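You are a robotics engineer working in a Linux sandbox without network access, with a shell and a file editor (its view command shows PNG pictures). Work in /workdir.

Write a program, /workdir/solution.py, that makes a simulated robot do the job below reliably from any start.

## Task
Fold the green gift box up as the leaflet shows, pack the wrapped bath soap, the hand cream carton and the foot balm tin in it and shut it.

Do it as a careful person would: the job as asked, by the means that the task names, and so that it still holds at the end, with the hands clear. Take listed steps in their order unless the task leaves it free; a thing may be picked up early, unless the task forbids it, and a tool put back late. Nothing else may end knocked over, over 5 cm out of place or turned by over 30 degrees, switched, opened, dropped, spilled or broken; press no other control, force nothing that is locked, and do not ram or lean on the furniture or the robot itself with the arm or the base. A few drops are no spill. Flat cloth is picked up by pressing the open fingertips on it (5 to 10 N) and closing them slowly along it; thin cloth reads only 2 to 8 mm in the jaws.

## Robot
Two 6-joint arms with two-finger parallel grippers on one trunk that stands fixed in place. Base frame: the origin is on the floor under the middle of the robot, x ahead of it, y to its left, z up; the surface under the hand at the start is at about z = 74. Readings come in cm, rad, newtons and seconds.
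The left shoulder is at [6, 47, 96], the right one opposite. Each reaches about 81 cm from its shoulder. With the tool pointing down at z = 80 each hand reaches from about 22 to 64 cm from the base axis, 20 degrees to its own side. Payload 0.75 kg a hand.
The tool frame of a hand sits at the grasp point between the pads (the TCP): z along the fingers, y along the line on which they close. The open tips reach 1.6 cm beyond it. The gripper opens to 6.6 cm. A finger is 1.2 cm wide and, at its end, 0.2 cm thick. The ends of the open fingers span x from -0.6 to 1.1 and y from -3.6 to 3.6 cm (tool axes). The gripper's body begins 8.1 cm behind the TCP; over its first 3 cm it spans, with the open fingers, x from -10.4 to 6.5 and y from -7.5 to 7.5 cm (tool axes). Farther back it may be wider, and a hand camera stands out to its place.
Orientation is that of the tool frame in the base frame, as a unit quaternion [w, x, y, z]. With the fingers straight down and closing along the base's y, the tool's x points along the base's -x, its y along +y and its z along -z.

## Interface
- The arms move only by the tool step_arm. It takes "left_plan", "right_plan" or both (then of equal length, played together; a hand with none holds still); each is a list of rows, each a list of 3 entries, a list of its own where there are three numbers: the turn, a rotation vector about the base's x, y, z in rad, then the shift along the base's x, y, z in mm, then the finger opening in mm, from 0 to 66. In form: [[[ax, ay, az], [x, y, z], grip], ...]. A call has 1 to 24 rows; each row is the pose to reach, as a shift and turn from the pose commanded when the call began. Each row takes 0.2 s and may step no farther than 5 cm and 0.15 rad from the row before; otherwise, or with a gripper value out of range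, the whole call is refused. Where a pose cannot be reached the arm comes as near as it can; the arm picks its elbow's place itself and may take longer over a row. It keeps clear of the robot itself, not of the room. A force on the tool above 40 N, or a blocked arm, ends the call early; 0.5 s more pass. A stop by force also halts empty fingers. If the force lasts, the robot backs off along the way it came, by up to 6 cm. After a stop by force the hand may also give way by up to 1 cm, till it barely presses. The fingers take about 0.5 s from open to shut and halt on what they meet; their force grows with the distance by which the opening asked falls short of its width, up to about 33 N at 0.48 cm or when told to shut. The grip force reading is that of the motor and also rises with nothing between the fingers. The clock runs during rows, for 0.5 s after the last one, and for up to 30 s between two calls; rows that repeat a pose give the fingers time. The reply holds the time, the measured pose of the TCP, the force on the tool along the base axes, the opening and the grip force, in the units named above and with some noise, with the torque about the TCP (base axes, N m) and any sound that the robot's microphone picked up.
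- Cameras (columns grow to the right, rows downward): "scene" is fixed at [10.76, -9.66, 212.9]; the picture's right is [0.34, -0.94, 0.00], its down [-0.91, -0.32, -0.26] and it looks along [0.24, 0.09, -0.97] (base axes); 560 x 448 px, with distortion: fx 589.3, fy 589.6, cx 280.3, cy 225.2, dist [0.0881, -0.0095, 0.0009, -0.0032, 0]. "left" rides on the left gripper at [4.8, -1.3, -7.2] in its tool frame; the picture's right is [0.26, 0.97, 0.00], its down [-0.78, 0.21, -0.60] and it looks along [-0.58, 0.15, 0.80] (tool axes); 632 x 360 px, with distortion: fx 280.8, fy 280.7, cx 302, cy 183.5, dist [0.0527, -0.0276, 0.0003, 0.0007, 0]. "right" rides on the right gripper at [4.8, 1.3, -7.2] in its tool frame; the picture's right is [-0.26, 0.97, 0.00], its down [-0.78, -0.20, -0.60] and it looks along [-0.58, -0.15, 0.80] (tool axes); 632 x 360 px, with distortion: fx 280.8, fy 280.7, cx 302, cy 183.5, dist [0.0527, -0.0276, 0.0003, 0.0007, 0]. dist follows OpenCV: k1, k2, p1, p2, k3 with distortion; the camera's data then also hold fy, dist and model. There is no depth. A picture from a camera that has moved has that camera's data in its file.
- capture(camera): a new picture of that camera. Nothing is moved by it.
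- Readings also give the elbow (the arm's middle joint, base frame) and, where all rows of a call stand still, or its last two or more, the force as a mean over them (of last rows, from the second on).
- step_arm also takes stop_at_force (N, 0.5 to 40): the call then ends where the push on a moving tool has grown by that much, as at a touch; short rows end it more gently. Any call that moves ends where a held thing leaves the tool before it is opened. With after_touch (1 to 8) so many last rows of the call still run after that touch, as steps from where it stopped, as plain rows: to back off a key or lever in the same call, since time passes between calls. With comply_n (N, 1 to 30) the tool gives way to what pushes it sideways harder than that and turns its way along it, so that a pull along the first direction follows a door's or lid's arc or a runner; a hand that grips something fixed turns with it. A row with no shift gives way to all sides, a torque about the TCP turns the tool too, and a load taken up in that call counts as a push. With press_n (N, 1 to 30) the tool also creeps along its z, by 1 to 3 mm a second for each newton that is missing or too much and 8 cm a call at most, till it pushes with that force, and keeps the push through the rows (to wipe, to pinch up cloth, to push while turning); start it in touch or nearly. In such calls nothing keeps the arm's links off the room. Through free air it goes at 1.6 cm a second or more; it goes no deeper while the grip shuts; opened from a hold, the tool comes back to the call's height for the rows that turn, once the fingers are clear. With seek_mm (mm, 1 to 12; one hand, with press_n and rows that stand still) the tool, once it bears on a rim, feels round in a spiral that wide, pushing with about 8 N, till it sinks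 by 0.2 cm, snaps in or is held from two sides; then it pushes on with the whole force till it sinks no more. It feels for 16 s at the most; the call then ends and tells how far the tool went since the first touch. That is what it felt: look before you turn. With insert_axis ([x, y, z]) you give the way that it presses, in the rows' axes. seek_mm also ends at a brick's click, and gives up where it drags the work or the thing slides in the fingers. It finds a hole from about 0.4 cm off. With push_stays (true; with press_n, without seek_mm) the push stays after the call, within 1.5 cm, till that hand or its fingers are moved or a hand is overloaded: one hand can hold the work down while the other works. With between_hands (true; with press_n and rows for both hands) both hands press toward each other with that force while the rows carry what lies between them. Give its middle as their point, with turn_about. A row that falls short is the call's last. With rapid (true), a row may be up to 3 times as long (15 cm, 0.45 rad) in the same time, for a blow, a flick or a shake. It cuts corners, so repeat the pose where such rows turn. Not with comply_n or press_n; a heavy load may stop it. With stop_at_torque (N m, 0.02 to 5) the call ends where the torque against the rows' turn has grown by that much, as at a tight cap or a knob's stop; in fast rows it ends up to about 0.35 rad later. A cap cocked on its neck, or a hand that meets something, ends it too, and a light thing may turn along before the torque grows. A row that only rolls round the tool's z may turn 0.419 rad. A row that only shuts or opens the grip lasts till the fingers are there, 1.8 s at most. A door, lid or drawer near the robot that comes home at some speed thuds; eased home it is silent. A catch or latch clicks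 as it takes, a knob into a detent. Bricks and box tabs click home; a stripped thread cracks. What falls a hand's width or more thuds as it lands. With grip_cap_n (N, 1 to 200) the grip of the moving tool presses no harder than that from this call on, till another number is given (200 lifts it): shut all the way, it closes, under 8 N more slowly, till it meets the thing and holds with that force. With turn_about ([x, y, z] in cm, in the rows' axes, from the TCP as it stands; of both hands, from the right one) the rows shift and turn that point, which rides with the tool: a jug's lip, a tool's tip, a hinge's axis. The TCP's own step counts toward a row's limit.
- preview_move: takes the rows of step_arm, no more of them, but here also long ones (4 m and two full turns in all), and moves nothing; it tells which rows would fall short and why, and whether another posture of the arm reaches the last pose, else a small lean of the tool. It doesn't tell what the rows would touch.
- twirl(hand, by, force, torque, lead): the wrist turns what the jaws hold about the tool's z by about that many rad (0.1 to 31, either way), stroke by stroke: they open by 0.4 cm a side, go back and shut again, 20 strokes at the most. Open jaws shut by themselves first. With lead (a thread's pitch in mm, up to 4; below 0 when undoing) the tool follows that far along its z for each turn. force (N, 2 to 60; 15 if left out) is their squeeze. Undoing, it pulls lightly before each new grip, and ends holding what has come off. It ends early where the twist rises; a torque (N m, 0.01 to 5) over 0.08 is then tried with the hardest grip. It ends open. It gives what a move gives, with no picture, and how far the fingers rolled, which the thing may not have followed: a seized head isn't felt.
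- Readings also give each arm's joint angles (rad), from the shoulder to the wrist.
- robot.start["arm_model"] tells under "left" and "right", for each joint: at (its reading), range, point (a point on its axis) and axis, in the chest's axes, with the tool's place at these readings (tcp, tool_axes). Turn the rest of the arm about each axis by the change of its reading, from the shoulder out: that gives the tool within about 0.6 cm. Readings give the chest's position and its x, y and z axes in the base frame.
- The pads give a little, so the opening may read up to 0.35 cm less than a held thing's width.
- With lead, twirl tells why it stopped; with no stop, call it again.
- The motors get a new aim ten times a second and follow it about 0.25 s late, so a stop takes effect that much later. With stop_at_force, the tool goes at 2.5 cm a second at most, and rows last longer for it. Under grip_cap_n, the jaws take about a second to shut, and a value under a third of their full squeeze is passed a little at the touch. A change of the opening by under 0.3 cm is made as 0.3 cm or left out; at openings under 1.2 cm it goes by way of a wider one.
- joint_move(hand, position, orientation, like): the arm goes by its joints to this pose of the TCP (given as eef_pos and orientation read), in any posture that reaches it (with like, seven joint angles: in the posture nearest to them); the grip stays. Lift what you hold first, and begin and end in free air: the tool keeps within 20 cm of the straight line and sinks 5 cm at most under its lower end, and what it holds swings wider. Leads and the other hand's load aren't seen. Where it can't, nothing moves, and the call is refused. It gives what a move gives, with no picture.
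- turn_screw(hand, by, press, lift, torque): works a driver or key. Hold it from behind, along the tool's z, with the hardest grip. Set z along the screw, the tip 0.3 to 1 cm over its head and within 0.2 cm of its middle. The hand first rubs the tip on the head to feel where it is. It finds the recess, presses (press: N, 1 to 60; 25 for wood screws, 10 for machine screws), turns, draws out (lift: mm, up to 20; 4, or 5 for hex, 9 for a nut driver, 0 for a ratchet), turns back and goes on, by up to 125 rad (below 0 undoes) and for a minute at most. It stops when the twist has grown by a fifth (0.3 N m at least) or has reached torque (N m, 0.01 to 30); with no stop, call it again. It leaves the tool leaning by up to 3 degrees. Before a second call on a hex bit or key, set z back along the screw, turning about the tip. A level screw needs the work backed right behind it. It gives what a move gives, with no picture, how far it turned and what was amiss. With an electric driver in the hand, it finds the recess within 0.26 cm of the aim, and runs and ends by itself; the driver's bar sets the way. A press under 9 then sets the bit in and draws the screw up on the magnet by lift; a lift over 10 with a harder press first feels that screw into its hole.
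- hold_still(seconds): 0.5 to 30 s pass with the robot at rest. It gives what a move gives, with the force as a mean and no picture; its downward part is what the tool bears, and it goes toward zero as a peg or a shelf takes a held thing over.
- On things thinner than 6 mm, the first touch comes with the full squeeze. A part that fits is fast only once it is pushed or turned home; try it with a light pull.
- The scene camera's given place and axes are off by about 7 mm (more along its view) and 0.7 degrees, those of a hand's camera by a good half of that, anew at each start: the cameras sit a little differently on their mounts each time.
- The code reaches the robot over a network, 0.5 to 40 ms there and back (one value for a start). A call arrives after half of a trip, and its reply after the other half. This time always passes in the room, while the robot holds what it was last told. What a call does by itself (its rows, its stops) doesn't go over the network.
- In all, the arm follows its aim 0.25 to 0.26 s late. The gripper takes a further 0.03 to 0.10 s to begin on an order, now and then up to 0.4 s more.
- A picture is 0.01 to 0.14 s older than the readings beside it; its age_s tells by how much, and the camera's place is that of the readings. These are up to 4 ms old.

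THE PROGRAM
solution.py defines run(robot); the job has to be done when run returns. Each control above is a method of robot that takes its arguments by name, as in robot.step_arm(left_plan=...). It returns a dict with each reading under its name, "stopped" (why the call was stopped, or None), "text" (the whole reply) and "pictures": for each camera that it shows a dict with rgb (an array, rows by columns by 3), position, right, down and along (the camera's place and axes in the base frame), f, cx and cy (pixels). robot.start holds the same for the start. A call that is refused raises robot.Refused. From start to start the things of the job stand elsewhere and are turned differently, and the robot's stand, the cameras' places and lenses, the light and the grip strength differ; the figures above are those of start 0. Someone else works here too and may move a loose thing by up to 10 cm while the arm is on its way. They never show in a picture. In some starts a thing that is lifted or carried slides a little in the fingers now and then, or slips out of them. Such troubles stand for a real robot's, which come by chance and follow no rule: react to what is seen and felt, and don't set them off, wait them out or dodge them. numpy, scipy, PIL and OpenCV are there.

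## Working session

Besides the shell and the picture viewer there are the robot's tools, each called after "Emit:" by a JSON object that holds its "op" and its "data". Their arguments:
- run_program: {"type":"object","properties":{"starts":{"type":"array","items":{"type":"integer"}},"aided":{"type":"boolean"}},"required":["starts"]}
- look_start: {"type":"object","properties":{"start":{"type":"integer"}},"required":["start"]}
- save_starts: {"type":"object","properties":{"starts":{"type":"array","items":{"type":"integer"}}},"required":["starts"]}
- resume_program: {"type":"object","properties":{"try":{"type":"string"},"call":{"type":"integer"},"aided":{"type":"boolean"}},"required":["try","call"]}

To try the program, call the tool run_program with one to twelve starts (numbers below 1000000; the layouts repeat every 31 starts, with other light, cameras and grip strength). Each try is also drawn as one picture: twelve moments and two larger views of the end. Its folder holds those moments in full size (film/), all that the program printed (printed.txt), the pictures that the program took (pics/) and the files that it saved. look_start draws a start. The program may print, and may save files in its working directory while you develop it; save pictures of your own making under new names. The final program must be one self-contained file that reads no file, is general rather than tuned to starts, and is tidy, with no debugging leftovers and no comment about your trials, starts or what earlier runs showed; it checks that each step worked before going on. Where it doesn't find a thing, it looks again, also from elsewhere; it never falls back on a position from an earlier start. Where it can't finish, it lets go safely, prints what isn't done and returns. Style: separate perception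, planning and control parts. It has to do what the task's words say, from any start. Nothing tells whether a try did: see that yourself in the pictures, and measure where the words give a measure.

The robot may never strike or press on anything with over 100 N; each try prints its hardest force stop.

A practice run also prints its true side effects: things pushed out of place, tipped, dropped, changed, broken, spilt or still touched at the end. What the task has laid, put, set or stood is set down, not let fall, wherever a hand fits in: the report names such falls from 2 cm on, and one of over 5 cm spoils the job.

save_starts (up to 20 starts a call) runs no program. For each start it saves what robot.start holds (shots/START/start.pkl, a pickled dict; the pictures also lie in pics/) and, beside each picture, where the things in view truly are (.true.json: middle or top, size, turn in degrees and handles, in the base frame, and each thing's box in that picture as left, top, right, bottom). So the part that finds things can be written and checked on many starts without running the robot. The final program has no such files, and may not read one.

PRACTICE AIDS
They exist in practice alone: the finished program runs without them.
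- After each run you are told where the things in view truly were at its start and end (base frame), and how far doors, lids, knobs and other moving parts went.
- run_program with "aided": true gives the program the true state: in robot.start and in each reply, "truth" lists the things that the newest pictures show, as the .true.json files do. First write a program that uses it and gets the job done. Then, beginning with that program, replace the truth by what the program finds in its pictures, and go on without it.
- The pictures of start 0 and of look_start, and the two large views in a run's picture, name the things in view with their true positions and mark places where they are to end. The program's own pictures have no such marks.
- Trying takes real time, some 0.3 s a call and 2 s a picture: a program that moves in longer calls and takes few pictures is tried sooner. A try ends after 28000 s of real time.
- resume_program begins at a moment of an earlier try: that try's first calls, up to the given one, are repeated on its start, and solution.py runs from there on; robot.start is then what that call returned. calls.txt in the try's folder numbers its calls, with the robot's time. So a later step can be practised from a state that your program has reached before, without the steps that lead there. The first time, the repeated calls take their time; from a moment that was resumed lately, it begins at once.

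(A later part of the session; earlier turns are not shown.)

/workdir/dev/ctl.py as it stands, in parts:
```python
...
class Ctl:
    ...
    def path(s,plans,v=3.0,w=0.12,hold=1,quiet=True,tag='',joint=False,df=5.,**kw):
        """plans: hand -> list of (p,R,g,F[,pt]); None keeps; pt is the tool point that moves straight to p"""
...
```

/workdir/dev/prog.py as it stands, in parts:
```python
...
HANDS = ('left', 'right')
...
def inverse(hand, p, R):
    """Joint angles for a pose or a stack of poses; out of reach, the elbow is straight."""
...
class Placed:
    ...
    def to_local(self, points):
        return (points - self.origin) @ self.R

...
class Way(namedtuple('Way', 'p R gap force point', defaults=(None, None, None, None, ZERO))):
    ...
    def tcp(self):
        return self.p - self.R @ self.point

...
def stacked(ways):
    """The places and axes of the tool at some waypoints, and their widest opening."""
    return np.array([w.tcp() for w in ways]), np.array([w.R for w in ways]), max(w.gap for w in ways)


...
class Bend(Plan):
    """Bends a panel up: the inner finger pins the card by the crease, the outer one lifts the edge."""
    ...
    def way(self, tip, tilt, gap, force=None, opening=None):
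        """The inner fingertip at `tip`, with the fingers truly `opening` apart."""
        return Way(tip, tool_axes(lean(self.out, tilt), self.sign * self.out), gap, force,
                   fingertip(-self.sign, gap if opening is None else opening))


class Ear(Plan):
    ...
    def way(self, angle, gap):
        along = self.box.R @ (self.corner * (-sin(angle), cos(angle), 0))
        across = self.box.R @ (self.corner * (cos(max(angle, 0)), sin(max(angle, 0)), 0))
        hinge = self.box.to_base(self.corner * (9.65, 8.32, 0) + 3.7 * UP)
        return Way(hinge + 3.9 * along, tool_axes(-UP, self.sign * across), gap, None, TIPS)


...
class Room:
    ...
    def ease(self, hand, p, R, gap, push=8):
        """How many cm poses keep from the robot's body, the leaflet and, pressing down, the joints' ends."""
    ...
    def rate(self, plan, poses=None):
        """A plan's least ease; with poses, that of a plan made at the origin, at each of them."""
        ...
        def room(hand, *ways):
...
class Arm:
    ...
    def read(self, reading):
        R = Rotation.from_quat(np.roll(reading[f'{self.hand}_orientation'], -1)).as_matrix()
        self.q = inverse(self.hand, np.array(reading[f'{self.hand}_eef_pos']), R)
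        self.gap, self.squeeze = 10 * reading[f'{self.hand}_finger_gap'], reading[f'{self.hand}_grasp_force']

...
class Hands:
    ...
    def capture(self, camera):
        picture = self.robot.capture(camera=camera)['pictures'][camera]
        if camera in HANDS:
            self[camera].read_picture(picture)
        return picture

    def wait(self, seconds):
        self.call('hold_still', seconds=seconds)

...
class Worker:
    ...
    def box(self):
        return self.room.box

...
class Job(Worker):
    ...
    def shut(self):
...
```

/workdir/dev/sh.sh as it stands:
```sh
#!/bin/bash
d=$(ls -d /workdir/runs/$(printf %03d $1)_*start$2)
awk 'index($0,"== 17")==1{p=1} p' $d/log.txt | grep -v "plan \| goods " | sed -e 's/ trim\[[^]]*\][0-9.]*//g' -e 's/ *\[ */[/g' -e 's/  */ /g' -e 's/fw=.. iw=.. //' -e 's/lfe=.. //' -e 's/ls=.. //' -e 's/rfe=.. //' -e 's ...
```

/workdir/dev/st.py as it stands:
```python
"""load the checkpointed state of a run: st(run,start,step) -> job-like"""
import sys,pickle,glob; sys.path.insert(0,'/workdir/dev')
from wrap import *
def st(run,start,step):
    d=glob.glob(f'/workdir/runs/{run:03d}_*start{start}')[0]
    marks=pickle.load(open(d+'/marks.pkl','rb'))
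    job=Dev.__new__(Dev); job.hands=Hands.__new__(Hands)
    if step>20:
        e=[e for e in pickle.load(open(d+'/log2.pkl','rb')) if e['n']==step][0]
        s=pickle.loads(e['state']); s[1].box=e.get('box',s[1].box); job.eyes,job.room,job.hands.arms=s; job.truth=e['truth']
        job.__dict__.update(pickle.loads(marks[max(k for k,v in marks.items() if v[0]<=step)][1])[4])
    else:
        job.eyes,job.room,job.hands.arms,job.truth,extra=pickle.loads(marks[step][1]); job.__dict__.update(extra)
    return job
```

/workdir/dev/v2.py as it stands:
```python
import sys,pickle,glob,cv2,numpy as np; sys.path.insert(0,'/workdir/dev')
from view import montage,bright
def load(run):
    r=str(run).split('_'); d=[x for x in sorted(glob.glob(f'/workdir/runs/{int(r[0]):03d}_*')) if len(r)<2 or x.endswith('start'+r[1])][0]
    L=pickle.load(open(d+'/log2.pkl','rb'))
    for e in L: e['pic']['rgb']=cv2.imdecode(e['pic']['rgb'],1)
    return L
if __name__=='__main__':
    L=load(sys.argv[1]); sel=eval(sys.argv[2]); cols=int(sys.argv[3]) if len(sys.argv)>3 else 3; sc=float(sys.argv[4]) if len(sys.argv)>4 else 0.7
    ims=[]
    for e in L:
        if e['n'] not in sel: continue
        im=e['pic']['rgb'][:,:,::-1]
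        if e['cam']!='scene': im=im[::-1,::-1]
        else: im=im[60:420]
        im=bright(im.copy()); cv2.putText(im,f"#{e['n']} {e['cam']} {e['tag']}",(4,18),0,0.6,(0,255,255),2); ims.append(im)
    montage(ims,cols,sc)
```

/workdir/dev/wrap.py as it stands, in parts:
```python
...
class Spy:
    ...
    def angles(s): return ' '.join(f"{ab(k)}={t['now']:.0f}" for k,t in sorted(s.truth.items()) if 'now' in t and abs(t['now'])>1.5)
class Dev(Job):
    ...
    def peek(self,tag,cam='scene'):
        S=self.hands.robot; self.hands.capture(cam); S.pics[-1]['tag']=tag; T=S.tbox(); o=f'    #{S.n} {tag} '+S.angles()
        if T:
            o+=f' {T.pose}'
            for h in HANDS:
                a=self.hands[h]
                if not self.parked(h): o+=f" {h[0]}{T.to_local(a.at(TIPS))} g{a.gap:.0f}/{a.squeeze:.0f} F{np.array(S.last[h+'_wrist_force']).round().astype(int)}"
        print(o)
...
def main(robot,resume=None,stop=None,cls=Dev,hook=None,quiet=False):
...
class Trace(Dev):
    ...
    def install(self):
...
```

```bash
cd /workdir; dev/sh.sh 109 356 | head -30; echo; dev/sh.sh 109 357 | head -30; sed -n 1,110p src/b_model.py
```

```text
== 17 #606 shut the lid[529s] bw=21 llw=91 lf=72 rlw=91 
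 #609 approach r[35.6 2.4 -5.6] e[0. -0.6 -1.2] bw=14/21 l=8/-1 w0.005
 #618 approach l[35.6 2.4 -5.4] e[-0. -0.6 -1.1] bw=18/21 l=3/-1 w0.000
 #626 swing_lid r[35.6 2.4 -5.4] e[-0. -0.6 -1. ] w0.048
 !633['stopped in row 12 (right hand): the force on the tool passed its limit at 40 N (the readings are from after th']
Trying again: a move was stopped: stopped in row 12 (right hand): the force on the tool passed its limit at 40 N (the readings are from after the stop); the commanded pos
 #640 persist[34. -50. 3.7] e[0.2 -4.5 -2.7] bw=68/53 l=41/38 w0.030
 move Carry ('right side', 'right', -1, -4, 0)[34. -50. 3.7] ->[33.5 -16. 0. ]
 !641['stopped in row 17 (right hand): the force on the tool passed its limit at 42 N (the readings are from after th']
Trying again: a move was stopped: stopped in row 17 (right hand): the force on the tool passed its limit at 42 N (the readings are from after the stop); the commanded pos
 #645 persist[33.9 -51.3 1.4] e[0.2 -4.6 -3.1] bw=68/37 l=34/51 w0.033
 move Carry ('right side', 'right', -1, -4, 0)[33.9 -51.3 1.4] ->[33.5 -16. 0. ]
 #648 approach r[36.8 -53.3 5.2] e[-0.6 -0.8 90.1] w0.074
 #651 approach r[38.4 -57. 3.2] e[-0.5 -0.5 89. ] w0.110
 #654 approach r[39.6 -61.2 -0. ] e[-0.5 -0.7 85.1] w0.100
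Trying again: the box has been moved.
 #658 persist[34.9 -54. -1.5] e[0.2 -6.7 -4. ] bw=66/30 l=30/48 w0.047
 move Carry ('right side', 'right', -1, 0, 0)[34.9 -54. -1.5] ->[35. -16. 0.]
 !659['stopped in row 17 (right hand): the force on the tool passed its limit at 42 N (the readings are from after th']
Trying again: a move was stopped: stopped in row 17 (right hand): the force on the tool passed its limit at 42 N (the readings are from after the stop); the commanded pos
 #663 persist[34.3 -54.2 -1.3] e[-0.2 -5.1 -3.8] bw=70/26 l=24/51 w0.033
 move Carry ('right side', 'right', -1, 0, 0)[34.3 -54.2 -1.3] ->[35. -16. 0.]
 !664['stopped in row 17 (right hand): the force on the tool passed its limit at 46 N (the readings are from after th']
Trying again: a move was stopped: stopped in row 17 (right hand): the force on the tool passed its limit at 46 N (the readings are from after the stop); the commanded pos
 #668 persist[34.2 -54.4 -1.7] e[-0.2 -5.2 -4.2] bw=69/26 l=24/51 w0.036
 move Carry ('right side', 'right', -1, 0, 0)[34.2 -54.4 -1.7] ->[33.5 -16. 0. ]
 !669['stopped in row 17 (right hand): the force on the tool passed its limit at 46 N (the readings are from after th']
Trying again: a move was stopped: stopped in row 17 (right hand): the force on the tool passed its limit at 46 N (the readings are from after the stop); the commanded pos
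 #673 persist[34.2 -54.2 -1.2] e[-0. -5.1 -3.7] bw=70/26 l=23/51 w0.034
 move Carry ('right side', 'right', -1, 0, 0)[34.2 -54.2 -1.2] ->[33.5 -16. 0. ]

== 17 #680 shut the lid[555s] bw=21 llw=91 lf=70 rlw=90 
 #683 approach r[36.9 2.3 -8.7] e[0.1 0.8 0.1] bw=13/21 l=9/-1 w0.000
 #691 approach l[36.8 2.3 -8.4] e[0. 0.8 0.4] bw=18/21 l=4/-1 w0.000
 #699 swing_lid r[36.9 2.3 -7.7] e[0.2 0.8 0.9] w0.041
 #714 shut r[36.7 6.3 -16.6] e[0.2 1.2 0.4] l=45/57 w0.049
Trying again: the lid has sprung open.
 #718 persist[36.5 6. -16.5] e[0. 0.9 0.4] bw=54/49 l=47/53 w0.005
 #721 approach r[36.5 5.9 -16.5] e[0. 0.8 0.6] bw=52/49 l=50/53 w0.003
 #728 approach l[36.5 6. -16.4] e[0. 0.9 0.7] bw=58/49 l=42/53 w0.004
Trying again: the flap does not hang where it can be tucked in.
 #740 persist[36.5 5.9 -17.3] e[0.1 0.9 -0.3] bw=58/52 l=44/55 w0.007
 #743 approach r[36.5 5.9 -17.2] e[0.1 0.9 -0.3] bw=58/52 l=44/55 w0.004
 #752 approach l[36.5 5.9 -17.2] e[0.1 0.9 -0.3] bw=62/52 l=40/55 w0.004
Trying again: the flap does not hang where it can be tucked in.
 #764 persist[36.4 5.8 -17.3] e[0. 0.9 -0.5] bw=59/52 l=44/55 w0.009
 #767 approach r[36.4 5.7 -17.1] e[0. 0.8 -0.1] bw=57/52 l=47/55 w0.004
 #774 approach l[36.4 5.9 -17.7] e[-0. 1. -0.6] bw=72/52 l=28/55 w0.008
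Trying again: the flap does not hang where it can be tucked in.
 #786 persist[35.9 4.5 -17.3] e[0.1 0.8 -0.5] bw=66/52 l=34/55 w0.011
 #789 approach r[35.9 4.5 -17.3] e[0.1 0.8 -0.6] bw=61/52 l=40/55 w0.004
 #798 approach l[35.9 4.5 -17.3] e[0.1 0.8 -0.5] bw=63/52 l=38/55 w0.005
Trying again: the flap does not hang where it can be tucked in.
 #810 persist[35.8 4.4 -17.6] e[0. 0.9 -0.8] bw=61/52 l=41/55 w0.010
 #813 approach r[35.9 4.3 -17. ] e[0.1 0.8 -0.3] bw=55/52 l=48/55 w0.005
 #821 approach l[35.8 4.4 -17.6] e[0. 0.9 -0.9] bw=63/52 l=38/55 w0.006
Trying again: the flap does not hang where it can be tucked in.
 #833 persist[35.8 4.3 -17.7] e[0. 0.8 -1. ] bw=59/52 l=43/55 w0.009
 #836 approach r[35.8 4.2 -16.8] e[0. 0.7 -0.1] bw=56/52 l=49/55 w0.004
 #845 approach l[35.8 4.3 -17.6] e[0. 0.8 -0.9] bw=64/52 l=37/55 w0.006
Trying again: the flap does not hang where it can be tucked in.
# ---------------------------------------------------------------- models

HANDS = ('left', 'right')
OTHER = {'left': 'right', 'right': 'left'}
MIRROR = {'left': -1, 'right': 1}
SHOULDER = {'left': np.array([6., 47., 96.]), 'right': np.array([6., -47., 96.])}
UPPER_ARM, ELBOW_OFFSET, FOREARM, HAND_LENGTH = np.hypot(30, 6), np.arctan2(6, 30), 30., 20.
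JOINT_LOW = np.array([-3.054, -1.815, ELBOW_OFFSET + 0.15, -3.054, 0.15, -3.054])
JOINT_HIGH = np.array([3.054, 1.222, 3.107, 3.054, 2.155, 3.054])
SAG = np.radians([0, -1.5, -0.42, 0, -0.1, 0])
SAG_PER_NEWTON = np.radians([0, 0.12, 0, 0, 0, 0])
STAND_FRONT, STAND_TOP = 17.4, 88.


def forward(hand, q):
    """Place and axes of the tool at these joint angles."""
    m = MIRROR[hand]
    base = spin(UP, m * q[0])
    forearm = base @ spin(Y, q[1] + q[2])
    R = forearm @ spin(UP, m * q[3]) @ spin(Y, q[4]) @ spin(UP, m * q[5])
    elbow = SHOULDER[hand] + (base @ spin(Y, q[1] + ELBOW_OFFSET))[:, 2] * UPPER_ARM
    return elbow + forearm[:, 2] * FOREARM + R[:, 2] * HAND_LENGTH, R


def inverse(hand, p, R):
    """Joint angles for a pose or a stack of poses; out of reach, the elbow is straight."""
    m = MIRROR[hand]
    wrist = p - R[..., 2] * HAND_LENGTH - SHOULDER[hand]
    span = norm(wrist)
    base = np.arctan2(wrist[..., 1], wrist[..., 0])
    tilt = np.arctan2(norm(wrist[..., :2]), wrist[..., 2])

    def corner(a, b):
        return np.arccos(np.clip((a * a + span * span - b * b) / (2 * a * span), -1, 1))

    upper, fore = tilt - corner(UPPER_ARM, FOREARM), tilt + corner(FOREARM, UPPER_ARM)
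    M = np.swapaxes(spin(UP, base) @ spin(Y, fore), -1, -2) @ R
    return np.stack([m * base, upper - ELBOW_OFFSET, fore - upper + ELBOW_OFFSET,
                     m * np.arctan2(M[..., 1, 2], M[..., 0, 2]),
                     np.arccos(np.clip(M[..., 2, 2], -1, 1)),
                     m * np.arctan2(M[..., 2, 1], -M[..., 2, 0])], -1)


def jacobian(hand, q, point=ZERO):
    """How a point of the tool shifts, and the tool turns, with each joint."""
    p, R = forward(hand, q)
    moved = [forward(hand, q + step) for step in np.eye(6) * 1e-5]
    return np.array([np.r_[a - p + (B - R) @ point, (B @ R.T)[(2, 0, 1), (1, 2, 0)]] for a, B in moved]).T / 1e-5


def fingertip(side=0, gap=0):
    """The end of one finger's pad (side +1 or -1), or the point between both, in tool axes."""
    return np.array([0.33, side * gap / 20, 1.6])


TIPS = fingertip()


def hand_balls(hand, gap):
    """Balls (x, y, z, radius in tool axes) that cover a hand; the first six are its fingers."""
    balls = [(x, side * (gap / 20 + y), z, r) for side in (-1, 1)
             for x, y, z, r in ((0.3, 0.3, 0.6, 0.9), (0, 0.9, -1.9, 1.7), (-0.2, 1.6, -5, 2.8))]
    balls += [(-0.2, y, -8.5, 2.4) for y in (-5.8, -2, 2, 5.8)]
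    balls += [(-8.7, 0, -11.6, 3.5), (-4.5, 0, -12, 2), (4.9, 1.3 * MIRROR[hand], -8.2, 1.7),
              (-0.6, 0, -12, 3.6), (-0.6, 0, -16, 3.6), (0, 0, -20.5, 3.4)]
    return np.array(balls)


def arm_balls(hand, p, R, gap):
    """Middles and radii of balls that cover the hand and the forearm, for one pose or a stack."""
    balls, q = hand_balls(hand, gap), inverse(hand, p, R)
    middles = p[..., None, :] + balls[:, :3] @ np.swapaxes(R, -1, -2)
    forearm = (spin(UP, MIRROR[hand] * q[..., 0]) @ spin(Y, q[..., 1] + q[..., 2]))[..., 2]
    back = np.array([4.5, 9, 14, 20, 28])[:, None]
    middles = np.concatenate([middles, (p - R[..., 2] * HAND_LENGTH)[..., None, :]
                              - back * forearm[..., None, :]], -2)
    return middles, np.r_[balls[:, 3], [3.2] * len(back)]


CARD = 0.28
Panel = namedtuple('Panel', 'parent crease outward outline')


def cut_blank():
    """The panels of the flat blank, each with its crease and its anticlockwise outline."""
    def band(x0, y0, x1, y1):
        return [(x0, y0), (x1, y1), (-x1, y1), (-x0, y0)]

    ear = [(10, 8.32), (14.75, 8.32), (14.75, 12.4), (13.75, 14.2), (10, 14.2)]
    wing = [(9.15, 14.5), (11, 15.3), (12, 16.6), (13.55, 19.5), (13.55, 28.1), (9.15, 29.7)]
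    side = [(9.65, -8.32), (14.95, -8.32), (14.95, 8.32), (9.65, 8.32)]
    panels = {
        'floor': (None, (0, 0), (0, 0), band(9.65, -8.65, 9.65, 8.65)),
        'front wall': ('floor', (0, -8.65), (0, -1), band(9.65, -13.96, 9.65, -8.65)),
        'wall top': ('front wall', (0, -13.96), (0, -1), band(9.2, -14.63, 9.2, -13.96)),
        'inner wall': ('wall top', (0, -14.63), (0, -1), band(8.75, -19.7, 9.15, -14.63)),
        'back wall': ('floor', (0, 8.65), (0, 1), band(9.65, 8.65, 9.65, 13.96)),
        'lid': ('back wall', (0, 13.96), (0, 1), band(9.15, 13.96, 9.15, 30.28)),
        'lid flap': ('lid', (0, 30.28), (0, 1), band(8.6, 30.28, 7.35, 34.87))}
    for name, sx in (('left', -1), ('right', 1)):
        def mirrored(points, sy=1):
            return [(sx * x, sy * y) for x, y in points][::sx * sy]
        panels[f'{name} side'] = ('floor', (sx * 9.65, 0), (sx, 0), mirrored(side))
        panels[f'{name} lid wing'] = ('lid', (sx * 9.15, 23.8), (sx, 0), mirrored(wing))
        for end, sy in (('front', -1), ('back', 1)):
            panels[f'{name} {end} ear'] = (f'{name} side', (sx * 12.3, sy * 8.32), (0, sy),
                                           mirrored(ear, sy))
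    return {name: Panel(parent, np.r_[crease, 0.], np.r_[outward, 0.], np.pad(outline, ((0, 0), (0, 1))))
            for name, (parent, crease, outward, outline) in panels.items()}
```

```bash
cd /workdir; cat > solution.py <<'E'
import sys; sys.path.insert(0,'/workdir/dev')
from wrap import *
class T(Trace):
    who=('tuck_flap','swing_lid','press_lid','recover'); cam='right'; show=('back wall','lid','lid flap','left lid wing','right lid wing','front wall')
def hook(job):
    job.install()
    try: job.shut()
    except Setback as e: print('SETBACK',e); job.peek('after'); job.peek('after','right'); job.peek('after','left')
def run(robot): main(robot,resume=(109,17,356),cls=T,hook=hook)
E
cat > /tmp/d362.py <<'E'
import sys; sys.path.insert(0,'/workdir/dev')
from st import *
J=st(109,362,35); p=Bend(J.box,'right side','left',1,0)
np.set_printoptions(precision=2)
tip=p.crease-0.8*p.out
for t in np.linspace(-2.5,48,14):
    w=p.way(tip,t,58); print(round(t),w.tcp(),inverse('left',w.tcp(),w.R))
J=st(109,358,397); 
for al in (0,-3,3):
  for h in HANDS:
    for sg in (1,-1):
        p=Bend(J.box,'left lid wing',h,sg,al); print(h,sg,al,J.room.rate(p))
p=Bend(J.box,'left lid wing','left',1,-3); P,R,g=stacked(p.keys); print(inverse('left',P,R)); print(J.room.ease('left',P,R,g,22), P)
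E
python3 /tmp/d362.py
```

```text
-2 [43.76 11.9  75.75] [ 0.75  0.86  1.25  0.01  1.08 -1.46]
1 [43.67 11.97 75.95] [ 0.75  0.81  1.34 -0.    0.97 -1.45]
5 [43.58 12.04 76.14] [ 0.75  0.76  1.43 -0.01  0.86 -1.44]
9 [43.47 12.11 76.32] [ 0.76  0.72  1.51 -0.03  0.75 -1.43]
13 [43.35 12.2  76.49] [ 0.76  0.69  1.59 -0.05  0.64 -1.41]
17 [43.23 12.29 76.65] [ 0.77  0.66  1.66 -0.07  0.53 -1.38]
21 [43.09 12.39 76.81] [ 0.77  0.63  1.73 -0.11  0.43 -1.34]
25 [42.95 12.5  76.95] [ 0.77  0.61  1.79 -0.18  0.32 -1.27]
29 [42.8  12.61 77.07] [ 0.78  0.59  1.86 -0.33  0.21 -1.12]
32 [42.65 12.72 77.19] [ 0.78  0.57  1.92 -0.72  0.12 -0.72]
36 [42.49 12.84 77.29] [ 0.79  0.57  1.97 -1.83  0.09  0.38]
40 [42.32 12.96 77.37] [ 0.79  0.57  2.02 -2.51  0.17  1.06]
44 [42.15 13.09 77.45] [ 0.8   0.57  2.07 -2.72  0.28  1.28]
48 [41.97 13.22 77.51] [ 0.8   0.58  2.11 -2.81  0.39  1.38]
left 1 0 1.1311234488438964
left -1 0 1.014171245230044
right 1 0 -6.3804054165732875
right -1 0 -6.395088338394856
left 1 -3 1.2966218501842506
left -1 -3 1.1796696465704017
right 1 -3 -6.347726116152791
right -1 -3 -6.361988242853939
left 1 3 0.9656250475035422
left -1 3 0.8486728438896933
right 1 3 -6.414051176999153
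right -1 3 -6.42917091734882
[[ 0.71  0.05  2.34 -0.    0.76  2.17]
 [ 0.73  0.3   2.4  -0.05  0.41  2.23]
 [ 0.48  0.74  1.73  0.27  1.49  1.8 ]
 [ 0.45  0.87  1.51  0.25  1.57  1.8 ]]
[1.98 1.3  8.55 8.48] [[27.18 28.75 83.88]
 [27.13 28.76 75.76]
 [29.72 28.47 77.51]
 [34.03 27.99 75.8 ]]
```

Emit:
{"op": "resume_program", "data": {"try": "109_start356", "call": 606, "aided": true}}

```text
start 356: the program ran to its end; ended at 1127 s after 45 calls; force stops 2, the hardest at 40 N; side effects: none; picture: runs/110_start356/film.png
truly, at the start (base frame, cm): green gift box middle [28.3, 12.0, 74.1], turned 22.0 degrees; wrapped bath soap middle [25.7, -20.5, 75.1], turned 105.0 degrees; green gift box inside top [28.2, 12.2, 74.3], turned 22.0 degrees; hand cream carton middle [33.7, -14.7, 75.1], turned 97.0 degrees; foot balm tin middle [29.5, -33.4, 75.1], turned -138.0 degrees; green gift box front wall middle [32.5, 1.5, 74.1], turned to -0.0 degrees (shut 90.0, open 0.0); green gift box wall top middle [33.6, -1.3, 74.1], turned to -0.0 degrees (shut 90.0, open 0.0); green gift box right front ear middle [43.9, 6.1, 74.1], turned to -0.0 degrees (shut 90.0, open 0.0); green gift box right side middle [39.7, 16.6, 74.1], turned to 0.0 degrees (shut 90.0, open 0.0); green gift box inner wall middle [34.7, -4.0, 74.1], turned to -0.0 degrees (shut 90.0, open 0.0); green gift box left front ear middle [21.0, -3.0, 74.1], turned to -0.0 degrees (shut 90.0, open 0.0); green gift box left side middle [16.8, 7.5, 74.1], turned to 0.0 degrees (shut 90.0, open 0.0); green gift box back wall middle [24.1, 22.6, 74.1], turned to -0.0 degrees (shut 90.0, open 0.0); green gift box right back ear middle [35.5, 27.1, 74.1], turned to 0.0 degrees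 (shut 90.0, open 0.0); green gift box lid middle [20.1, 32.6, 74.1], turned to -0.0 degrees (shut 90.0, open 0.0); green gift box right lid wing middle [30.4, 37.1, 74.1], turned to 0.0 degrees (shut 90.0, open 0.0)
truly, at the end (base frame, cm): green gift box middle [35.5, 3.1, 74.1], turned -4.0 degrees; wrapped bath soap middle [37.8, -0.4, 75.4], turned 86.0 degrees; foot balm tin middle [37.6, 7.6, 75.4], turned 173.0 degrees; green gift box back wall middle [36.1, 11.8, 76.8], turned to 87.7 degrees (shut 90.0, open 0.0); green gift box right back ear middle [42.8, 10.9, 76.8], turned to 89.5 degrees (shut 90.0, open 0.0); green gift box wall top middle [34.9, -5.3, 79.5], turned to 84.4 degrees (shut 90.0, open 0.0); green gift box front wall middle [34.9, -5.6, 76.8], turned to 89.5 degrees (shut 90.0, open 0.0); green gift box right front ear middle [41.6, -5.7, 76.8], turned to 89.6 degrees (shut 90.0, open 0.0); green gift box inner wall middle [34.9, -4.9, 76.9], turned to 94.7 degrees (shut 90.0, open 0.0); green gift box lid flap middle [35.0, -4.4, 76.6], turned to 85.4 degrees (shut 90.0, open 0.0)
truly, parts that move: green gift box front wall turns from 90 (shut) to 0 (open) degrees: -0 at the start, -0.1 to 91.5 on the way, 89.5 at the end; green gift box wall top turns from 90 (shut) to 0 (open) degrees: -0 at the start, -0.1 to 84.8 on the way, 84.4 at the end; green gift box right front ear turns from 90 (shut) to 0 (open) degrees: -0 at the start, -21.6 to 158.2 on the way, 89.6 at the end; green gift box right side turns from 90 (shut) to 0 (open) degrees: 0 at the start, 0 to 144.2 on the way, 89.7 at the end; green gift box inner wall turns from 90 (shut) to 0 (open) degrees: -0 at the start, -0.1 to 120.5 on the way, 94.7 at the end;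 green gift box left front ear turns from 90 (shut) to 0 (open) degrees: -0 at the start, -19.3 to 159 on the way, 89.6 at the end; green gift box left side turns from 90 (shut) to 0 (open) degrees: 0 at the start, 0 to 143.4 on the way, 89.7 at the end; green gift box back wall turns from 90 (shut) to 0 (open) degrees: -0 at the start, -1.6 to 90.5 on the way, 87.7 at the end
  plan Tuck (1,) 5.0 
  #609 approach r [35.6  2.4 -5.6] e[ 0.  -0.6 -1.2] bw=14/21 l=8/-1 trim[-0.2 -0.3 -0. ]0.5 w0.004
      #615 L2148 r +[ 0.03 -8.27  5.9 ] -[ 0.03 -8.27  5.9 ] g0/0/0 F[ 0  0 18] T[35.6   3.   -4.41] bw=21 l=-1 lf=72 llw=91 rlw=91 fw=90
  plan LidPush (1,) 5.0 
  #618 approach l [35.6  2.4 -5.5] e[ 0.  -0.6 -1.1] bw=18/21 l=3/-1 trim[-0.  -0.1  0.2]0.5 w0.000
      #620 L2161 l +[ 0.02 27.19  4.13] -[ 0.02 27.19  4.13] g0/0/23 F[1 0 2] T[35.6   3.   -4.33] bw=21 l=-1 lf=72 llw=91 rlw=91 fw=90
      #623 L2162 l +[0.69 6.28 8.47] -[0.69 6.28 8.47] g0/0/23 F[-3  7  3] T[35.6   3.   -4.41] bw=90 l=41 lf=72 llw=91 rlw=91 fw=90
      #625 L2163 l +[0.13 9.71 4.46] -[0.12 6.   7.66] g49/49/2 F[2 0 6] T[35.6   3.   -4.42] bw=90 l=55 lf=72 llw=91 rlw=91 fw=90
      #627 L2164 r +[  0.19 -12.83   7.44] -[  0.19 -12.83   7.44] g0/0/0 F[ 3  3 -3] T[35.6   3.   -4.31] bw=90 l=56 lf=72 llw=91 rlw=91 fw=90
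  #630 swing_lid r [35.6  2.4 -5.4] e[ 0.  -0.6 -1. ]  trim[-0.2 -0.4  0.3]1.1 w0.052
      #632 L2176 r +[-0.23 -7.03 13.81] -[-0.23 -7.03 13.81] g0/0/0 F[-4 -4  1] T[35.6   3.   -4.44] bw=90 l=56 lf=72 llw=91 rlw=91 fw=90
      #638 L2179 r +[ 0.1  -6.22  7.66] -[ 0.1  -6.22  7.66] g0/0/0 F[ 0 -4  2] T[35.6   3.   -4.07] bw=90 l=72 lf=131 llw=91 rlw=91 fw=90
      #640 L2183 r +[  0.03 -11.27   7.61] -[  0.03 -11.27   7.61] g0/0/0 F[ 2  3 -3] T[35.5   3.   -4.12] bw=90 l=93 lf=87 llw=90 rlw=90 fw=90
      #642 L2189 r +[-0.15 -5.48 11.51] -[-0.15 -5.48 11.51] g0/0/0 F[-3 -3  1] T[35.5   3.   -3.89] bw=88 l=94 lf=86 llw=90 rlw=90 fw=90
      #644 L2190 r +[ 0.06 -5.44  5.65] -[ 0.06 -5.44  5.65] g0/0/0 F[ 0  1 10] T[35.5   3.1  -3.98] bw=88 l=94 lf=85 llw=90 rlw=90 fw=90
  #650 shut r [35.4  2.5 -5.3] e[-0.1 -0.6 -1.4] l=90/94 trim[-0.3  0.1  0.1]0.6 w0.001
travel err [0.5 0.5 0.5] [-0.1  0.1 -0.1]
#651 [31s] bw=88 fw=90 iw=95 lbe=90 lfe=90 llw=90 ls=90 l=94 lf=85 rbe=90 rfe=90 rlw=90 rs=90 wt=84
```

```bash
cd /workdir; sed -n '624,641p' runs/109_start356/calls.txt; cat > solution.py <<'E'
import sys; sys.path.insert(0,'/workdir/dev')
from wrap import *
def hook(job):
    S=job.hands.robot; r=S.start
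    print(r['text'][:1500])
    job.hands.wait(0.5)
    job.peek('a'); job.peek('a','right'); job.peek('a','left')
def run(robot): main(robot,resume=(109,626,356),hook=hook)
E
```

```text
624 1094.7 s capture
625 1094.8 s capture
626 1094.8 s capture
627 1096.8 s step_arm
628 1097.8 s step_arm
629 1103.2 s step_arm
630 1104.3 s step_arm
631 1106.7 s step_arm
632 1108.2 s step_arm
633 1111.0 s step_arm
634 1112.0 s step_arm
635 1113.3 s step_arm
636 1114.2 s step_arm
637 1115.7 s step_arm
638 1118.0 s step_arm
639 1121.0 s step_arm
640 1121.0 s capture
641 1127.3 s step_arm
```

Emit:
{"op": "resume_program", "data": {"try": "109_start356", "call": 633, "aided": true}}

```text
start 356: the program ran to its end; ended at 1112 s after 4 calls; force stops 1, the hardest at 40 N; side effects: gb box lid is still touched; picture: runs/111_start356/film.png
truly, at the start (base frame, cm): green gift box middle [28.3, 12.0, 74.1], turned 22.0 degrees; wrapped bath soap middle [25.7, -20.5, 75.1], turned 105.0 degrees; green gift box inside top [28.2, 12.2, 74.3], turned 22.0 degrees; hand cream carton middle [33.7, -14.7, 75.1], turned 97.0 degrees; foot balm tin middle [29.5, -33.4, 75.1], turned -138.0 degrees; green gift box front wall middle [32.5, 1.5, 74.1], turned to -0.0 degrees (shut 90.0, open 0.0); green gift box wall top middle [33.6, -1.3, 74.1], turned to -0.0 degrees (shut 90.0, open 0.0); green gift box right front ear middle [43.9, 6.1, 74.1], turned to -0.0 degrees (shut 90.0, open 0.0); green gift box right side middle [39.7, 16.6, 74.1], turned to 0.0 degrees (shut 90.0, open 0.0); green gift box inner wall middle [34.7, -4.0, 74.1], turned to -0.0 degrees (shut 90.0, open 0.0); green gift box left front ear middle [21.0, -3.0, 74.1], turned to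 -0.0 degrees (shut 90.0, open 0.0); green gift box left side middle [16.8, 7.5, 74.1], turned to 0.0 degrees (shut 90.0, open 0.0); green gift box back wall middle [24.1, 22.6, 74.1], turned to -0.0 degrees (shut 90.0, open 0.0); green gift box right back ear middle [35.5, 27.1, 74.1], turned to 0.0 degrees (shut 90.0, open 0.0); green gift box lid middle [20.1, 32.6, 74.1], turned to -0.0 degrees (shut 90.0, open 0.0); green gift box right lid wing middle [30.4, 37.1, 74.1], turned to 0.0 degrees (shut 90.0, open 0.0)
truly, at the end (base frame, cm): green gift box middle [35.5, 2.3, 74.2], turned -4.0 degrees; green gift box back wall middle [36.2, 11.1, 76.9], turned to 86.1 degrees (shut 90.0, open 0.0); green gift box lid flap middle [35.0, -5.2, 81.8], turned to 86.0 degrees (shut 90.0, open 0.0); green gift box lid middle [35.6, 3.4, 81.7], turned to 78.2 degrees (shut 90.0, open 0.0); green gift box wall top middle [35.0, -6.1, 79.5], turned to 90.2 degrees (shut 90.0, open 0.0); green gift box front wall middle [34.9, -6.4, 76.8], turned to 89.4 degrees (shut 90.0, open 0.0); green gift box left lid wing middle [26.4, 3.2, 79.8], turned to 90.7 degrees (shut 90.0, open 0.0); green gift box right side middle [45.2, 1.6, 76.8], turned to 89.2 degrees (shut 90.0, open 0.0); green gift box left side middle [25.9, 2.9, 76.8], turned to 89.2 degrees (shut 90.0, open 0.0); leaflet middle [73.7, 10.3, 87.3], turned -95.0 degrees
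truly, parts that move: green gift box front wall turns from 90 (shut) to 0 (open) degrees: -0 at the start, -0 to 90.2 on the way, 89.4 at the end; green gift box wall top turns from 90 (shut) to 0 (open) degrees: -0 at the start, -0 to 90.2 on the way, 90.2 at the end; green gift box right front ear turns from 90 (shut) to 0 (open) degrees: -0 at the start, -0 to -0 on the way, -0 at the end; green gift box right side turns from 90 (shut) to 0 (open) degrees: 0 at the start, 0 to 89.2 on the way, 89.2 at the end; green gift box inner wall turns from 90 (shut) to 0 (open) degrees: -0 at the start, -0 to -0 on the way, -0 at the end; green gift box left front ear turns from 90 (shut) to 0 (open) degrees: -0 at the start, -0 to -0 on the way, -0 at the end; green gift box left side turns from 90 (shut) to 0 (open) degrees: 0 at the start, 0 to 89.2 on the way, 89.2 at the end; green gift box back wall turns from 90 (shut) to 0 (open) degrees: -0 at the start, -0 to 90.5 on the way, 86.1 at the end
t: 1111.0
left_eef_pos: [35.98, 11.52, 80.07]
left_orientation: [-0.019, 0.094, 0.971, -0.218]
left_wrist_force: [-1.5, 2.4, 5.6]
left_mean force: [-1.92, 7.9, 18.92]
left_moment: [-0.19, 0.01, -0.04]
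left_finger_gap: 5.12
left_grasp_force: 0.0
left_joint angles: [0.709, 0.522, 0.0, 1.82, 0.637, 0.672, 0.035]
left_elbow: [21.3, 33.9, 119.0]
right_eef_pos: [35.98, -2.72, 83.4]
right_orientation: [0.064, 0.008, 0.913, 0.402]
right_wrist_force: [-1.2, -3.9, 9.3]
right_mean force: [-7.46, -10.28, 37.56]
right_moment: [-2.13, 0.9, -0.02]
right_finger_gap: 0.0
right_grasp_force: 0.0
right_joint angles: [0.822, 0.527, 0.0, 1.874, 1.588, 0.422, -0.586]
right_elbow: [19.81, -32.2, 118.89]
right joints allow a turn about the tool's z of: [3.665, -2.443]
chest position: [-0.03, 0.01, 96.0]
chest axes: [[1.0, 0.0, 0.0003], [0.0, 1.0, 0.0], [-0.0003, 0.0, 1.0]]
stops so far: 3, the hardest at 40 N
stopped in row 12 (right hand): the force on the tool passed its limit at 40 N (the readings are from after the stop); the commanded pose is now the measured one
    #628 a bw=86 fw=89 iw=95 lbe=89 lfe=90 llw=91 ls=89 l=78 lf=86 rbe=89 rfe=90 rlw=90 rs=89 wt=90 [35.5  2.3 -4. ] l[0.2 7.5 5.6] g51/1 F[-1  2  5] r[ 0.3 -3.5  9.2] g0/0 F[-1 -4  8]
    #629 a bw=86 fw=89 iw=95 lbe=89 lfe=90 llw=91 ls=89 l=78 lf=86 rbe=89 rfe=90 rlw=90 rs=89 wt=90 [35.5  2.3 -4. ] l[0.2 7.5 5.6] g51/1 F[-1  2  5] r[ 0.3 -3.4  9.1] g0/0 F[-1 -4  8]
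    #630 a bw=86 fw=89 iw=95 lbe=89 lfe=90 llw=91 ls=89 l=78 lf=86 rbe=89 rfe=90 rlw=90 rs=89 wt=90 [35.5  2.3 -4. ] l[0.2 7.6 5.5] g51/1 F[-1  2  5] r[ 0.3 -3.4  9.1] g0/0 F[-1 -4  8]
#630 [1s] bw=86 fw=89 iw=95 lbe=89 lfe=90 llw=91 ls=89 l=78 lf=86 rbe=89 rfe=90 rlw=90 rs=89 wt=90
```

```bash
cd /workdir; sed -n '698,712p' runs/109_start357/calls.txt; cat > solution.py <<'E'
import sys; sys.path.insert(0,'/workdir/dev')
from wrap import *
def hook(job):
    job.hands.wait(0.5); print({k:round(v) for k,v in job.box.angles.items() if 'lid' in k or 'back w' in k})
    job.hands.capture('right'); job.hands.capture('left'); job.peek('a')
def run(robot):
    c=(626,356) if abs(robot.start['t']-1105)<10 else (699,357)
    main(robot,resume=(109,*c),hook=hook)
E
```

```text
698 1153.5 s capture
699 1153.6 s capture
700 1155.3 s step_arm
701 1156.2 s step_arm
702 1157.2 s step_arm
703 1158.1 s step_arm
704 1163.5 s step_arm
705 1164.6 s step_arm
706 1167.0 s step_arm
707 1168.5 s step_arm
708 1171.4 s step_arm
709 1173.0 s step_arm
710 1174.3 s step_arm
711 1176.6 s step_arm
712 1181.5 s step_arm
```

Emit:
{"op": "resume_program", "data": {"try": "109_start356", "call": 630, "aided": true}}

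```text
start 356: the program ran to its end; ended at 1105 s after 4 calls; force stops 0; side effects: gb box lid is still touched; gb box flap is still touched; picture: runs/112_start356/film.png
truly, at the start (base frame, cm): green gift box middle [28.3, 12.0, 74.1], turned 22.0 degrees; wrapped bath soap middle [25.7, -20.5, 75.1], turned 105.0 degrees; green gift box inside top [28.2, 12.2, 74.3], turned 22.0 degrees; hand cream carton middle [33.7, -14.7, 75.1], turned 97.0 degrees; foot balm tin middle [29.5, -33.4, 75.1], turned -138.0 degrees; green gift box front wall middle [32.5, 1.5, 74.1], turned to -0.0 degrees (shut 90.0, open 0.0); green gift box wall top middle [33.6, -1.3, 74.1], turned to -0.0 degrees (shut 90.0, open 0.0); green gift box right front ear middle [43.9, 6.1, 74.1], turned to -0.0 degrees (shut 90.0, open 0.0); green gift box right side middle [39.7, 16.6, 74.1], turned to 0.0 degrees (shut 90.0, open 0.0); green gift box inner wall middle [34.7, -4.0, 74.1], turned to -0.0 degrees (shut 90.0, open 0.0); green gift box left front ear middle [21.0, -3.0, 74.1], turned to -0.0 degrees (shut 90.0, open 0.0); green gift box left side middle [16.8, 7.5, 74.1], turned to 0.0 degrees (shut 90.0, open 0.0); green gift box back wall middle [24.1, 22.6, 74.1], turned to -0.0 degrees (shut 90.0, open 0.0); green gift box right back ear middle [35.5, 27.1, 74.1], turned to 0.0 degrees (shut 90.0, open 0.0); green gift box lid middle [20.1, 32.6, 74.1], turned to -0.0 degrees (shut 90.0, open 0.0); green gift box right lid wing middle [30.4, 37.1, 74.1], turned to 0.0 degrees (shut 90.0, open 0.0)
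truly, at the end (base frame, cm): green gift box middle [35.5, 2.3, 74.1], turned -4.0 degrees; wrapped bath soap middle [37.7, -1.2, 75.4], turned 86.0 degrees; green gift box inside top [35.5, 2.4, 74.3], turned -4.0 degrees; hand cream carton middle [31.5, 2.6, 75.4], turned 87.0 degrees; green gift box lid flap middle [35.1, -3.3, 83.6], turned to 135.6 degrees (shut 90.0, open 0.0); green gift box wall top middle [34.9, -6.1, 79.5], turned to 84.5 degrees (shut 90.0, open 0.0); green gift box back wall middle [36.1, 10.9, 76.8], turned to 90.5 degrees (shut 90.0, open 0.0); green gift box inner wall middle [35.0, -5.7, 76.9], turned to 94.7 degrees (shut 90.0, open 0.0); green gift box front wall middle [34.9, -6.4, 76.8], turned to 89.5 degrees (shut 90.0, open 0.0); green gift box lid middle [35.6, 3.3, 82.5], turned to 67.3 degrees (shut 90.0, open 0.0); green gift box left lid wing middle [26.4, 2.9, 80.8], turned to 90.9 degrees (shut 90.0, open 0.0); green gift box right side middle [45.2, 1.6, 76.8], turned to 88.9 degrees (shut 90.0, open 0.0); green gift box left side middle [25.8, 2.9, 76.8], turned to 88.9 degrees (shut 90.0, open 0.0); leaflet middle [73.7, 10.3, 87.3], turned -95.0 degrees
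truly, parts that move: green gift box front wall turns from 90 (shut) to 0 (open) degrees: -0 at the start, -0 to 90.2 on the way, 89.5 at the end; green gift box wall top turns from 90 (shut) to 0 (open) degrees: -0 at the start, -0 to 84.5 on the way, 84.5 at the end; green gift box right front ear turns from 90 (shut) to 0 (open) degrees: -0 at the start, -0 to -0 on the way, -0 at the end; green gift box right side turns from 90 (shut) to 0 (open) degrees: 0 at the start, 0 to 89 on the way, 88.9 at the end; green gift box inner wall turns from 90 (shut) to 0 (open) degrees: -0 at the start, -0 to 94.7 on the way, 94.7 at the end; green gift box left front ear turns from 90 (shut) to 0 (open) degrees: -0 at the start, -0 to -0 on the way, -0 at the end; green gift box left side turns from 90 (shut) to 0 (open) degrees: 0 at the start, 0 to 89 on the way, 88.9 at the end; green gift box back wall turns from 90 (shut) to 0 (open) degrees: -0 at the start, -0 to 90.5 on the way, 90.5 at the end
{'back wall': 90, 'lid': 55, 'lid flap': 72, 'left lid wing': 91, 'right lid wing': 89}
    #630 a bw=90 fw=90 iw=95 lbe=90 lfe=90 llw=91 ls=89 l=67 lf=136 rbe=90 rfe=90 rlw=91 rs=89 wt=84 [35.5  2.3 -3.9] l[0.2 7.2 5.7] g51/0 F[-4 10  7] r[-0.2 -5.4  7.3] g0/0 F[ 0 -4  3]
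#630 [2s] bw=90 fw=90 iw=95 lbe=90 lfe=90 llw=91 ls=89 l=67 lf=136 rbe=90 rfe=90 rlw=91 rs=89 wt=84
```

Emit:
{"op": "resume_program", "data": {"try": "109_start357", "call": 705, "aided": true}}

```text
start 357: the program ran to its end; ended at 1166 s after 4 calls; force stops 0; side effects: gb box back is still touched; gb box lid is still touched; gb box flap is still touched; picture: runs/113_start357/film.png
truly, at the start (base frame, cm): green gift box middle [32.5, 18.7, 74.1], turned -18.0 degrees; wrapped bath soap middle [37.0, -9.0, 75.1], turned 169.0 degrees; green gift box inside top [32.6, 18.9, 74.3], turned -18.0 degrees; hand cream carton middle [24.8, -13.8, 75.1], turned 60.0 degrees; foot balm tin middle [38.5, -23.0, 75.1], turned -1.0 degrees; green gift box back wall middle [36.1, 29.5, 74.1], turned to -0.0 degrees (shut 90.0, open 0.0); green gift box right side middle [44.2, 14.9, 74.1], turned to 0.0 degrees (shut 90.0, open 0.0); green gift box right back ear middle [47.8, 25.6, 74.1], turned to 0.0 degrees (shut 90.0, open 0.0); green gift box front wall middle [29.0, 8.0, 74.1], turned to -0.0 degrees (shut 90.0, open 0.0); green gift box left side middle [20.9, 22.6, 74.1], turned to 0.0 degrees (shut 90.0, open 0.0); green gift box inner wall middle [27.1, 2.4, 74.1], turned to -0.0 degrees (shut 90.0, open 0.0); green gift box right front ear middle [40.7, 4.2, 74.1], turned to -0.0 degrees (shut 90.0, open 0.0); green gift box left back ear middle [24.4, 33.3, 74.1], turned to 0.0 degrees (shut 90.0, open 0.0); green gift box wall top middle [28.0, 5.2, 74.1], turned to -0.0 degrees (shut 90.0, open 0.0); green gift box lid middle [39.5, 39.7, 74.1], turned to 0.0 degrees (shut 90.0, open 0.0); green gift box right lid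 wing middle [50.3, 36.5, 74.1], turned to 0.0 degrees (shut 90.0, open 0.0)
truly, at the end (base frame, cm): green gift box middle [37.3, 2.2, 74.1], turned -7.0 degrees; green gift box lid flap middle [36.3, -5.4, 81.7], turned to 78.9 degrees (shut 90.0, open 0.0); green gift box back wall middle [38.4, 11.0, 76.8], turned to 86.1 degrees (shut 90.0, open 0.0); green gift box wall top middle [36.2, -6.1, 79.5], turned to 86.7 degrees (shut 90.0, open 0.0); green gift box lid middle [37.4, 3.3, 81.6], turned to 78.7 degrees (shut 90.0, open 0.0); green gift box inner wall middle [36.3, -5.7, 76.9], turned to 92.5 degrees (shut 90.0, open 0.0); green gift box front wall middle [36.2, -6.4, 76.8], turned to 89.4 degrees (shut 90.0, open 0.0); green gift box left lid wing middle [28.2, 3.6, 79.7], turned to 89.4 degrees (shut 90.0, open 0.0); green gift box left side middle [27.7, 3.4, 76.8], turned to 89.0 degrees (shut 90.0, open 0.0); green gift box right side middle [46.9, 1.0, 76.8], turned to 89.0 degrees (shut 90.0, open 0.0); leaflet middle [74.4, 17.5, 87.3], turned -78.0 degrees
truly, parts that move: green gift box back wall turns from 90 (shut) to 0 (open) degrees: -0 at the start, -1.1 to 90.5 on the way, 86.1 at the end; green gift box right side turns from 90 (shut) to 0 (open) degrees: 0 at the start, 0 to 143.3 on the way, 89 at the end; green gift box right back ear turns from 90 (shut) to 0 (open) degrees: 0 at the start, -20.9 to 160.7 on the way, 89.3 at the end; green gift box front wall turns from 90 (shut) to 0 (open) degrees: -0 at the start, -0.1 to 90.5 on the way, 89.4 at the end; green gift box left side turns from 90 (shut) to 0 (open) degrees: 0 at the start, 0 to 148.6 on the way, 89 at the end; green gift box inner wall turns from 90 (shut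) to 0 (open) degrees: -0 at the start, -0.1 to 114.3 on the way, 92.5 at the end; green gift box right front ear turns from 90 (shut) to 0 (open) degrees: -0 at the start, -20.9 to 161.1 on the way, 89.6 at the end; green gift box left back ear turns from 90 (shut) to 0 (open) degrees: 0 at the start, -32.7 to 158.6 on the way, 89.3 at the end
{'back wall': 90, 'lid': 62, 'lid flap': 71, 'left lid wing': 91, 'right lid wing': 89}
    #703 a bw=86 fw=89 iw=92 lbe=89 lfe=90 llw=89 ls=89 l=79 lf=79 rbe=89 rfe=90 rlw=90 rs=89 wt=87 [37.3  2.2 -7.2] l[-0.2  7.7  5.5] g51/0 F[-3 16 12] r[ 0.3 -6.6  9. ] g0/26 F[ -5 -17  19]
#703 [1s] bw=86 fw=89 iw=92 lbe=89 lfe=90 llw=89 ls=89 l=79 lf=79 rbe=89 rfe=90 rlw=90 rs=89 wt=87
```

```bash
cd /workdir; grep -n "^def find_lid" -A22 src/c_see.py; grep -n "^def track_box" -A28 src/c_see.py
```

```text
235:def find_lid(view, box):
236-    """The angle of the half-shut lid, from the front, where its bent flap is lit and the inside dark; or None."""
237-    view.hide(Outsides(box, view.position, 'front wall', 'wall top'))
238-    green = (view.green > 0.05) & (view.free > 0)
239-    lit = green & (view.light > max(0.5 * np.percentile(np.r_[view.light[green], 0], 90), 80))
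240-    match = Match(view, (2. * lit - 1, view.free), box, 200)
241-    covers = {angle: Outsides(box.folded({'lid': angle}), view.position, 'lid', 'lid flap') for angle in range(44, 76)}
242-    angle = min(covers, key=lambda angle: match.cost(covers[angle]))
243-    return angle if wrong_share([match], covers[angle]) < 0.35 else None
244-
245-
246-def find_mount(hand, pictures, gap):
247-    """How a hand camera really sits, from the edges of the fingers in its pictures."""
248-    inner, inner_root = np.array([-0.14, -0.05, 1.61]), np.array([-1.38, 0.29, -1.9])
249-    outer, outer_root = np.array([0.81, 0.23, 1.61]), np.array([1.44, 1.45, -1.4])
250-    edges = [(inner, inner_root, np.linspace(0.06, 0.95, 10)), (outer, outer_root, np.linspace(0.06, 0.8, 10)),
251-             (inner, np.array([0.81, -0.04, 1.61]), np.linspace(0.25, 0.75, 4))]
252-    middle = (inner + inner_root + outer + outer_root) / 4
253-    spots, ahead, within = np.moveaxis(np.array([
254-        (np.array([a + (b - a) * t, a + (b - a) * (t + 0.01), middle]) + Y * gap / 20) * (1, side, 1)
255-        for side in (1, -1) for a, b, shares in edges for t in shares]), 1, 0)
256-    views = [View(picture, np.ones(3), *MOUNTS[hand]) for picture in pictures]
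257-    lights, view, sigma = [gaussian_filter(v.light / 3, 0.6) for v in views], views[0], doubt(0.35, 0.23)
207:def track_box(views, box, hinges, drift):
208-    """Refit the box after it may have drifted; `hinges` gives the range each named one may be in.
209-
210-    The first view is the scene camera's.  Also returns the share of the green that does not fit.
211-    """
212-    for view in views:
213-        view.error = np.zeros(6)
214-    matches = [Match(view, view.card_evidence(), box, 40) for view in views]
215-    box = fit_pose(matches[:1], box, drift, 3 * drift, (6, 3, 3, 2) if drift > 1 else (3, 2))
216-    names = list(hinges)
217-
218-    def cost(box):
219-        return sum(match.cost(box) for match in matches)
220-
221-    if any(PANELS[name].parent in names for name in names) and len(names) < 4:
222-        coarse = [np.arange(*hinges[name], 3. + 6 * len(names)) for name in names]
223-        box = min([box] + [box.folded(dict(zip(names, angles))) for angles in itertools.product(*coarse)], key=cost)
224-    for name in names * min(len(names), 2):
225-        box = min([box.folded({name: angle}) for angle in np.arange(*hinges[name], 3.)], key=cost)
226-
227-    def build(x):
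228-        return Box(*(box.pose + x[:3]), {**box.angles, **{n: box.angles[n] + d for n, d in zip(names, x[3:])}})
229-
230-    x, _ = align(matches, build, [0.5, 0.5, 1.5] + [6] * len(names), [1, 1, 0.2] + [0.1] * len(names),
231-                 (4, 3, 2, 2, 1, 1, 0.7))
232-    return build(x), wrong_share(matches, build(x))
233-
234-
235-def find_lid(view, box):
```

```bash
cd /workdir; cat > /tmp/q.py <<'E'
import sys; sys.path.insert(0,'/workdir/dev')
from st import *
for d in sorted(glob.glob('/workdir/runs/099_*')+glob.glob('/workdir/runs/103_*')+glob.glob('/workdir/runs/109_*')):
    try: L=pickle.load(open(d+'/log2.pkl','rb'))
    except Exception: continue
    for e in L:
        if e['tag']=='swing_lid' and e['cam']=='right':
            t=e['truth']; b=e['box']; arms=pickle.loads(e['state'])[2]
            print(d[-12:],e['n'],'seen',b.angles['lid'],round(b.angles['lid flap']),'true',[round(t[k]['now']) for k in('back wall','lid','lid flap')],'left',b.to_local(arms['left'].at(TIPS)),open(d+'/printed.txt').read().count('17 '))
            break
E
python3 /tmp/q.py; python3 dev/v2.py 109_357 "[697,698,699,713,714]" 3 0.8
```

```text
099_start310 712 seen 50.73070357984242 54 true [90, 57, 72] left [0.1 7.8 5.8] 6
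099_start313 666 seen 59.583221155892744 68 true [90, 59, 68] left [-0.   7.7  5.8] 0
099_start318 737 seen 68.21115527649067 74 true [90, 67, 72] left [0.2 7.5 5.8] 0
099_start320 589 seen 52.307825059424005 72 true [90, 52, 72] left [0.3 8.3 5.8] 0
103_start341 643 seen 58 70 true [90, 59, 69] left [-0.1  7.9  5.8] 6
103_start343 694 seen 54 72 true [90, 53, 70] left [0.  7.7 6. ] 0
103_start345 608 seen 59 71 true [90, 58, 70] left [-0.1  7.9  5.8] 0
103_start348 733 seen 51 69 true [90, 52, 73] left [-0.   8.   5.6] 0
103_start350 651 seen 59 73 true [90, 59, 71] left [-0.2  7.8  5.7] 0
103_start352 636 seen 58 71 true [90, 57, 69] left [-0.   7.9  5.7] 0
109_start354 639 seen 56 72 true [90, 56, 70] left [-0.   7.8  5.9] 0
109_start355 582 seen 50 73 true [90, 49, 71] left [0.4 8.1 6. ] 0
109_start356 626 seen 55 72 true [90, 56, 72] left [-0.   7.8  6. ] 13
109_start357 699 seen 62 71 true [90, 58, 70] left [-0.1  7.7  5.8] 8
109_start361 653 seen 52 72 true [90, 53, 70] left [0.  8.  5.9] 0
```

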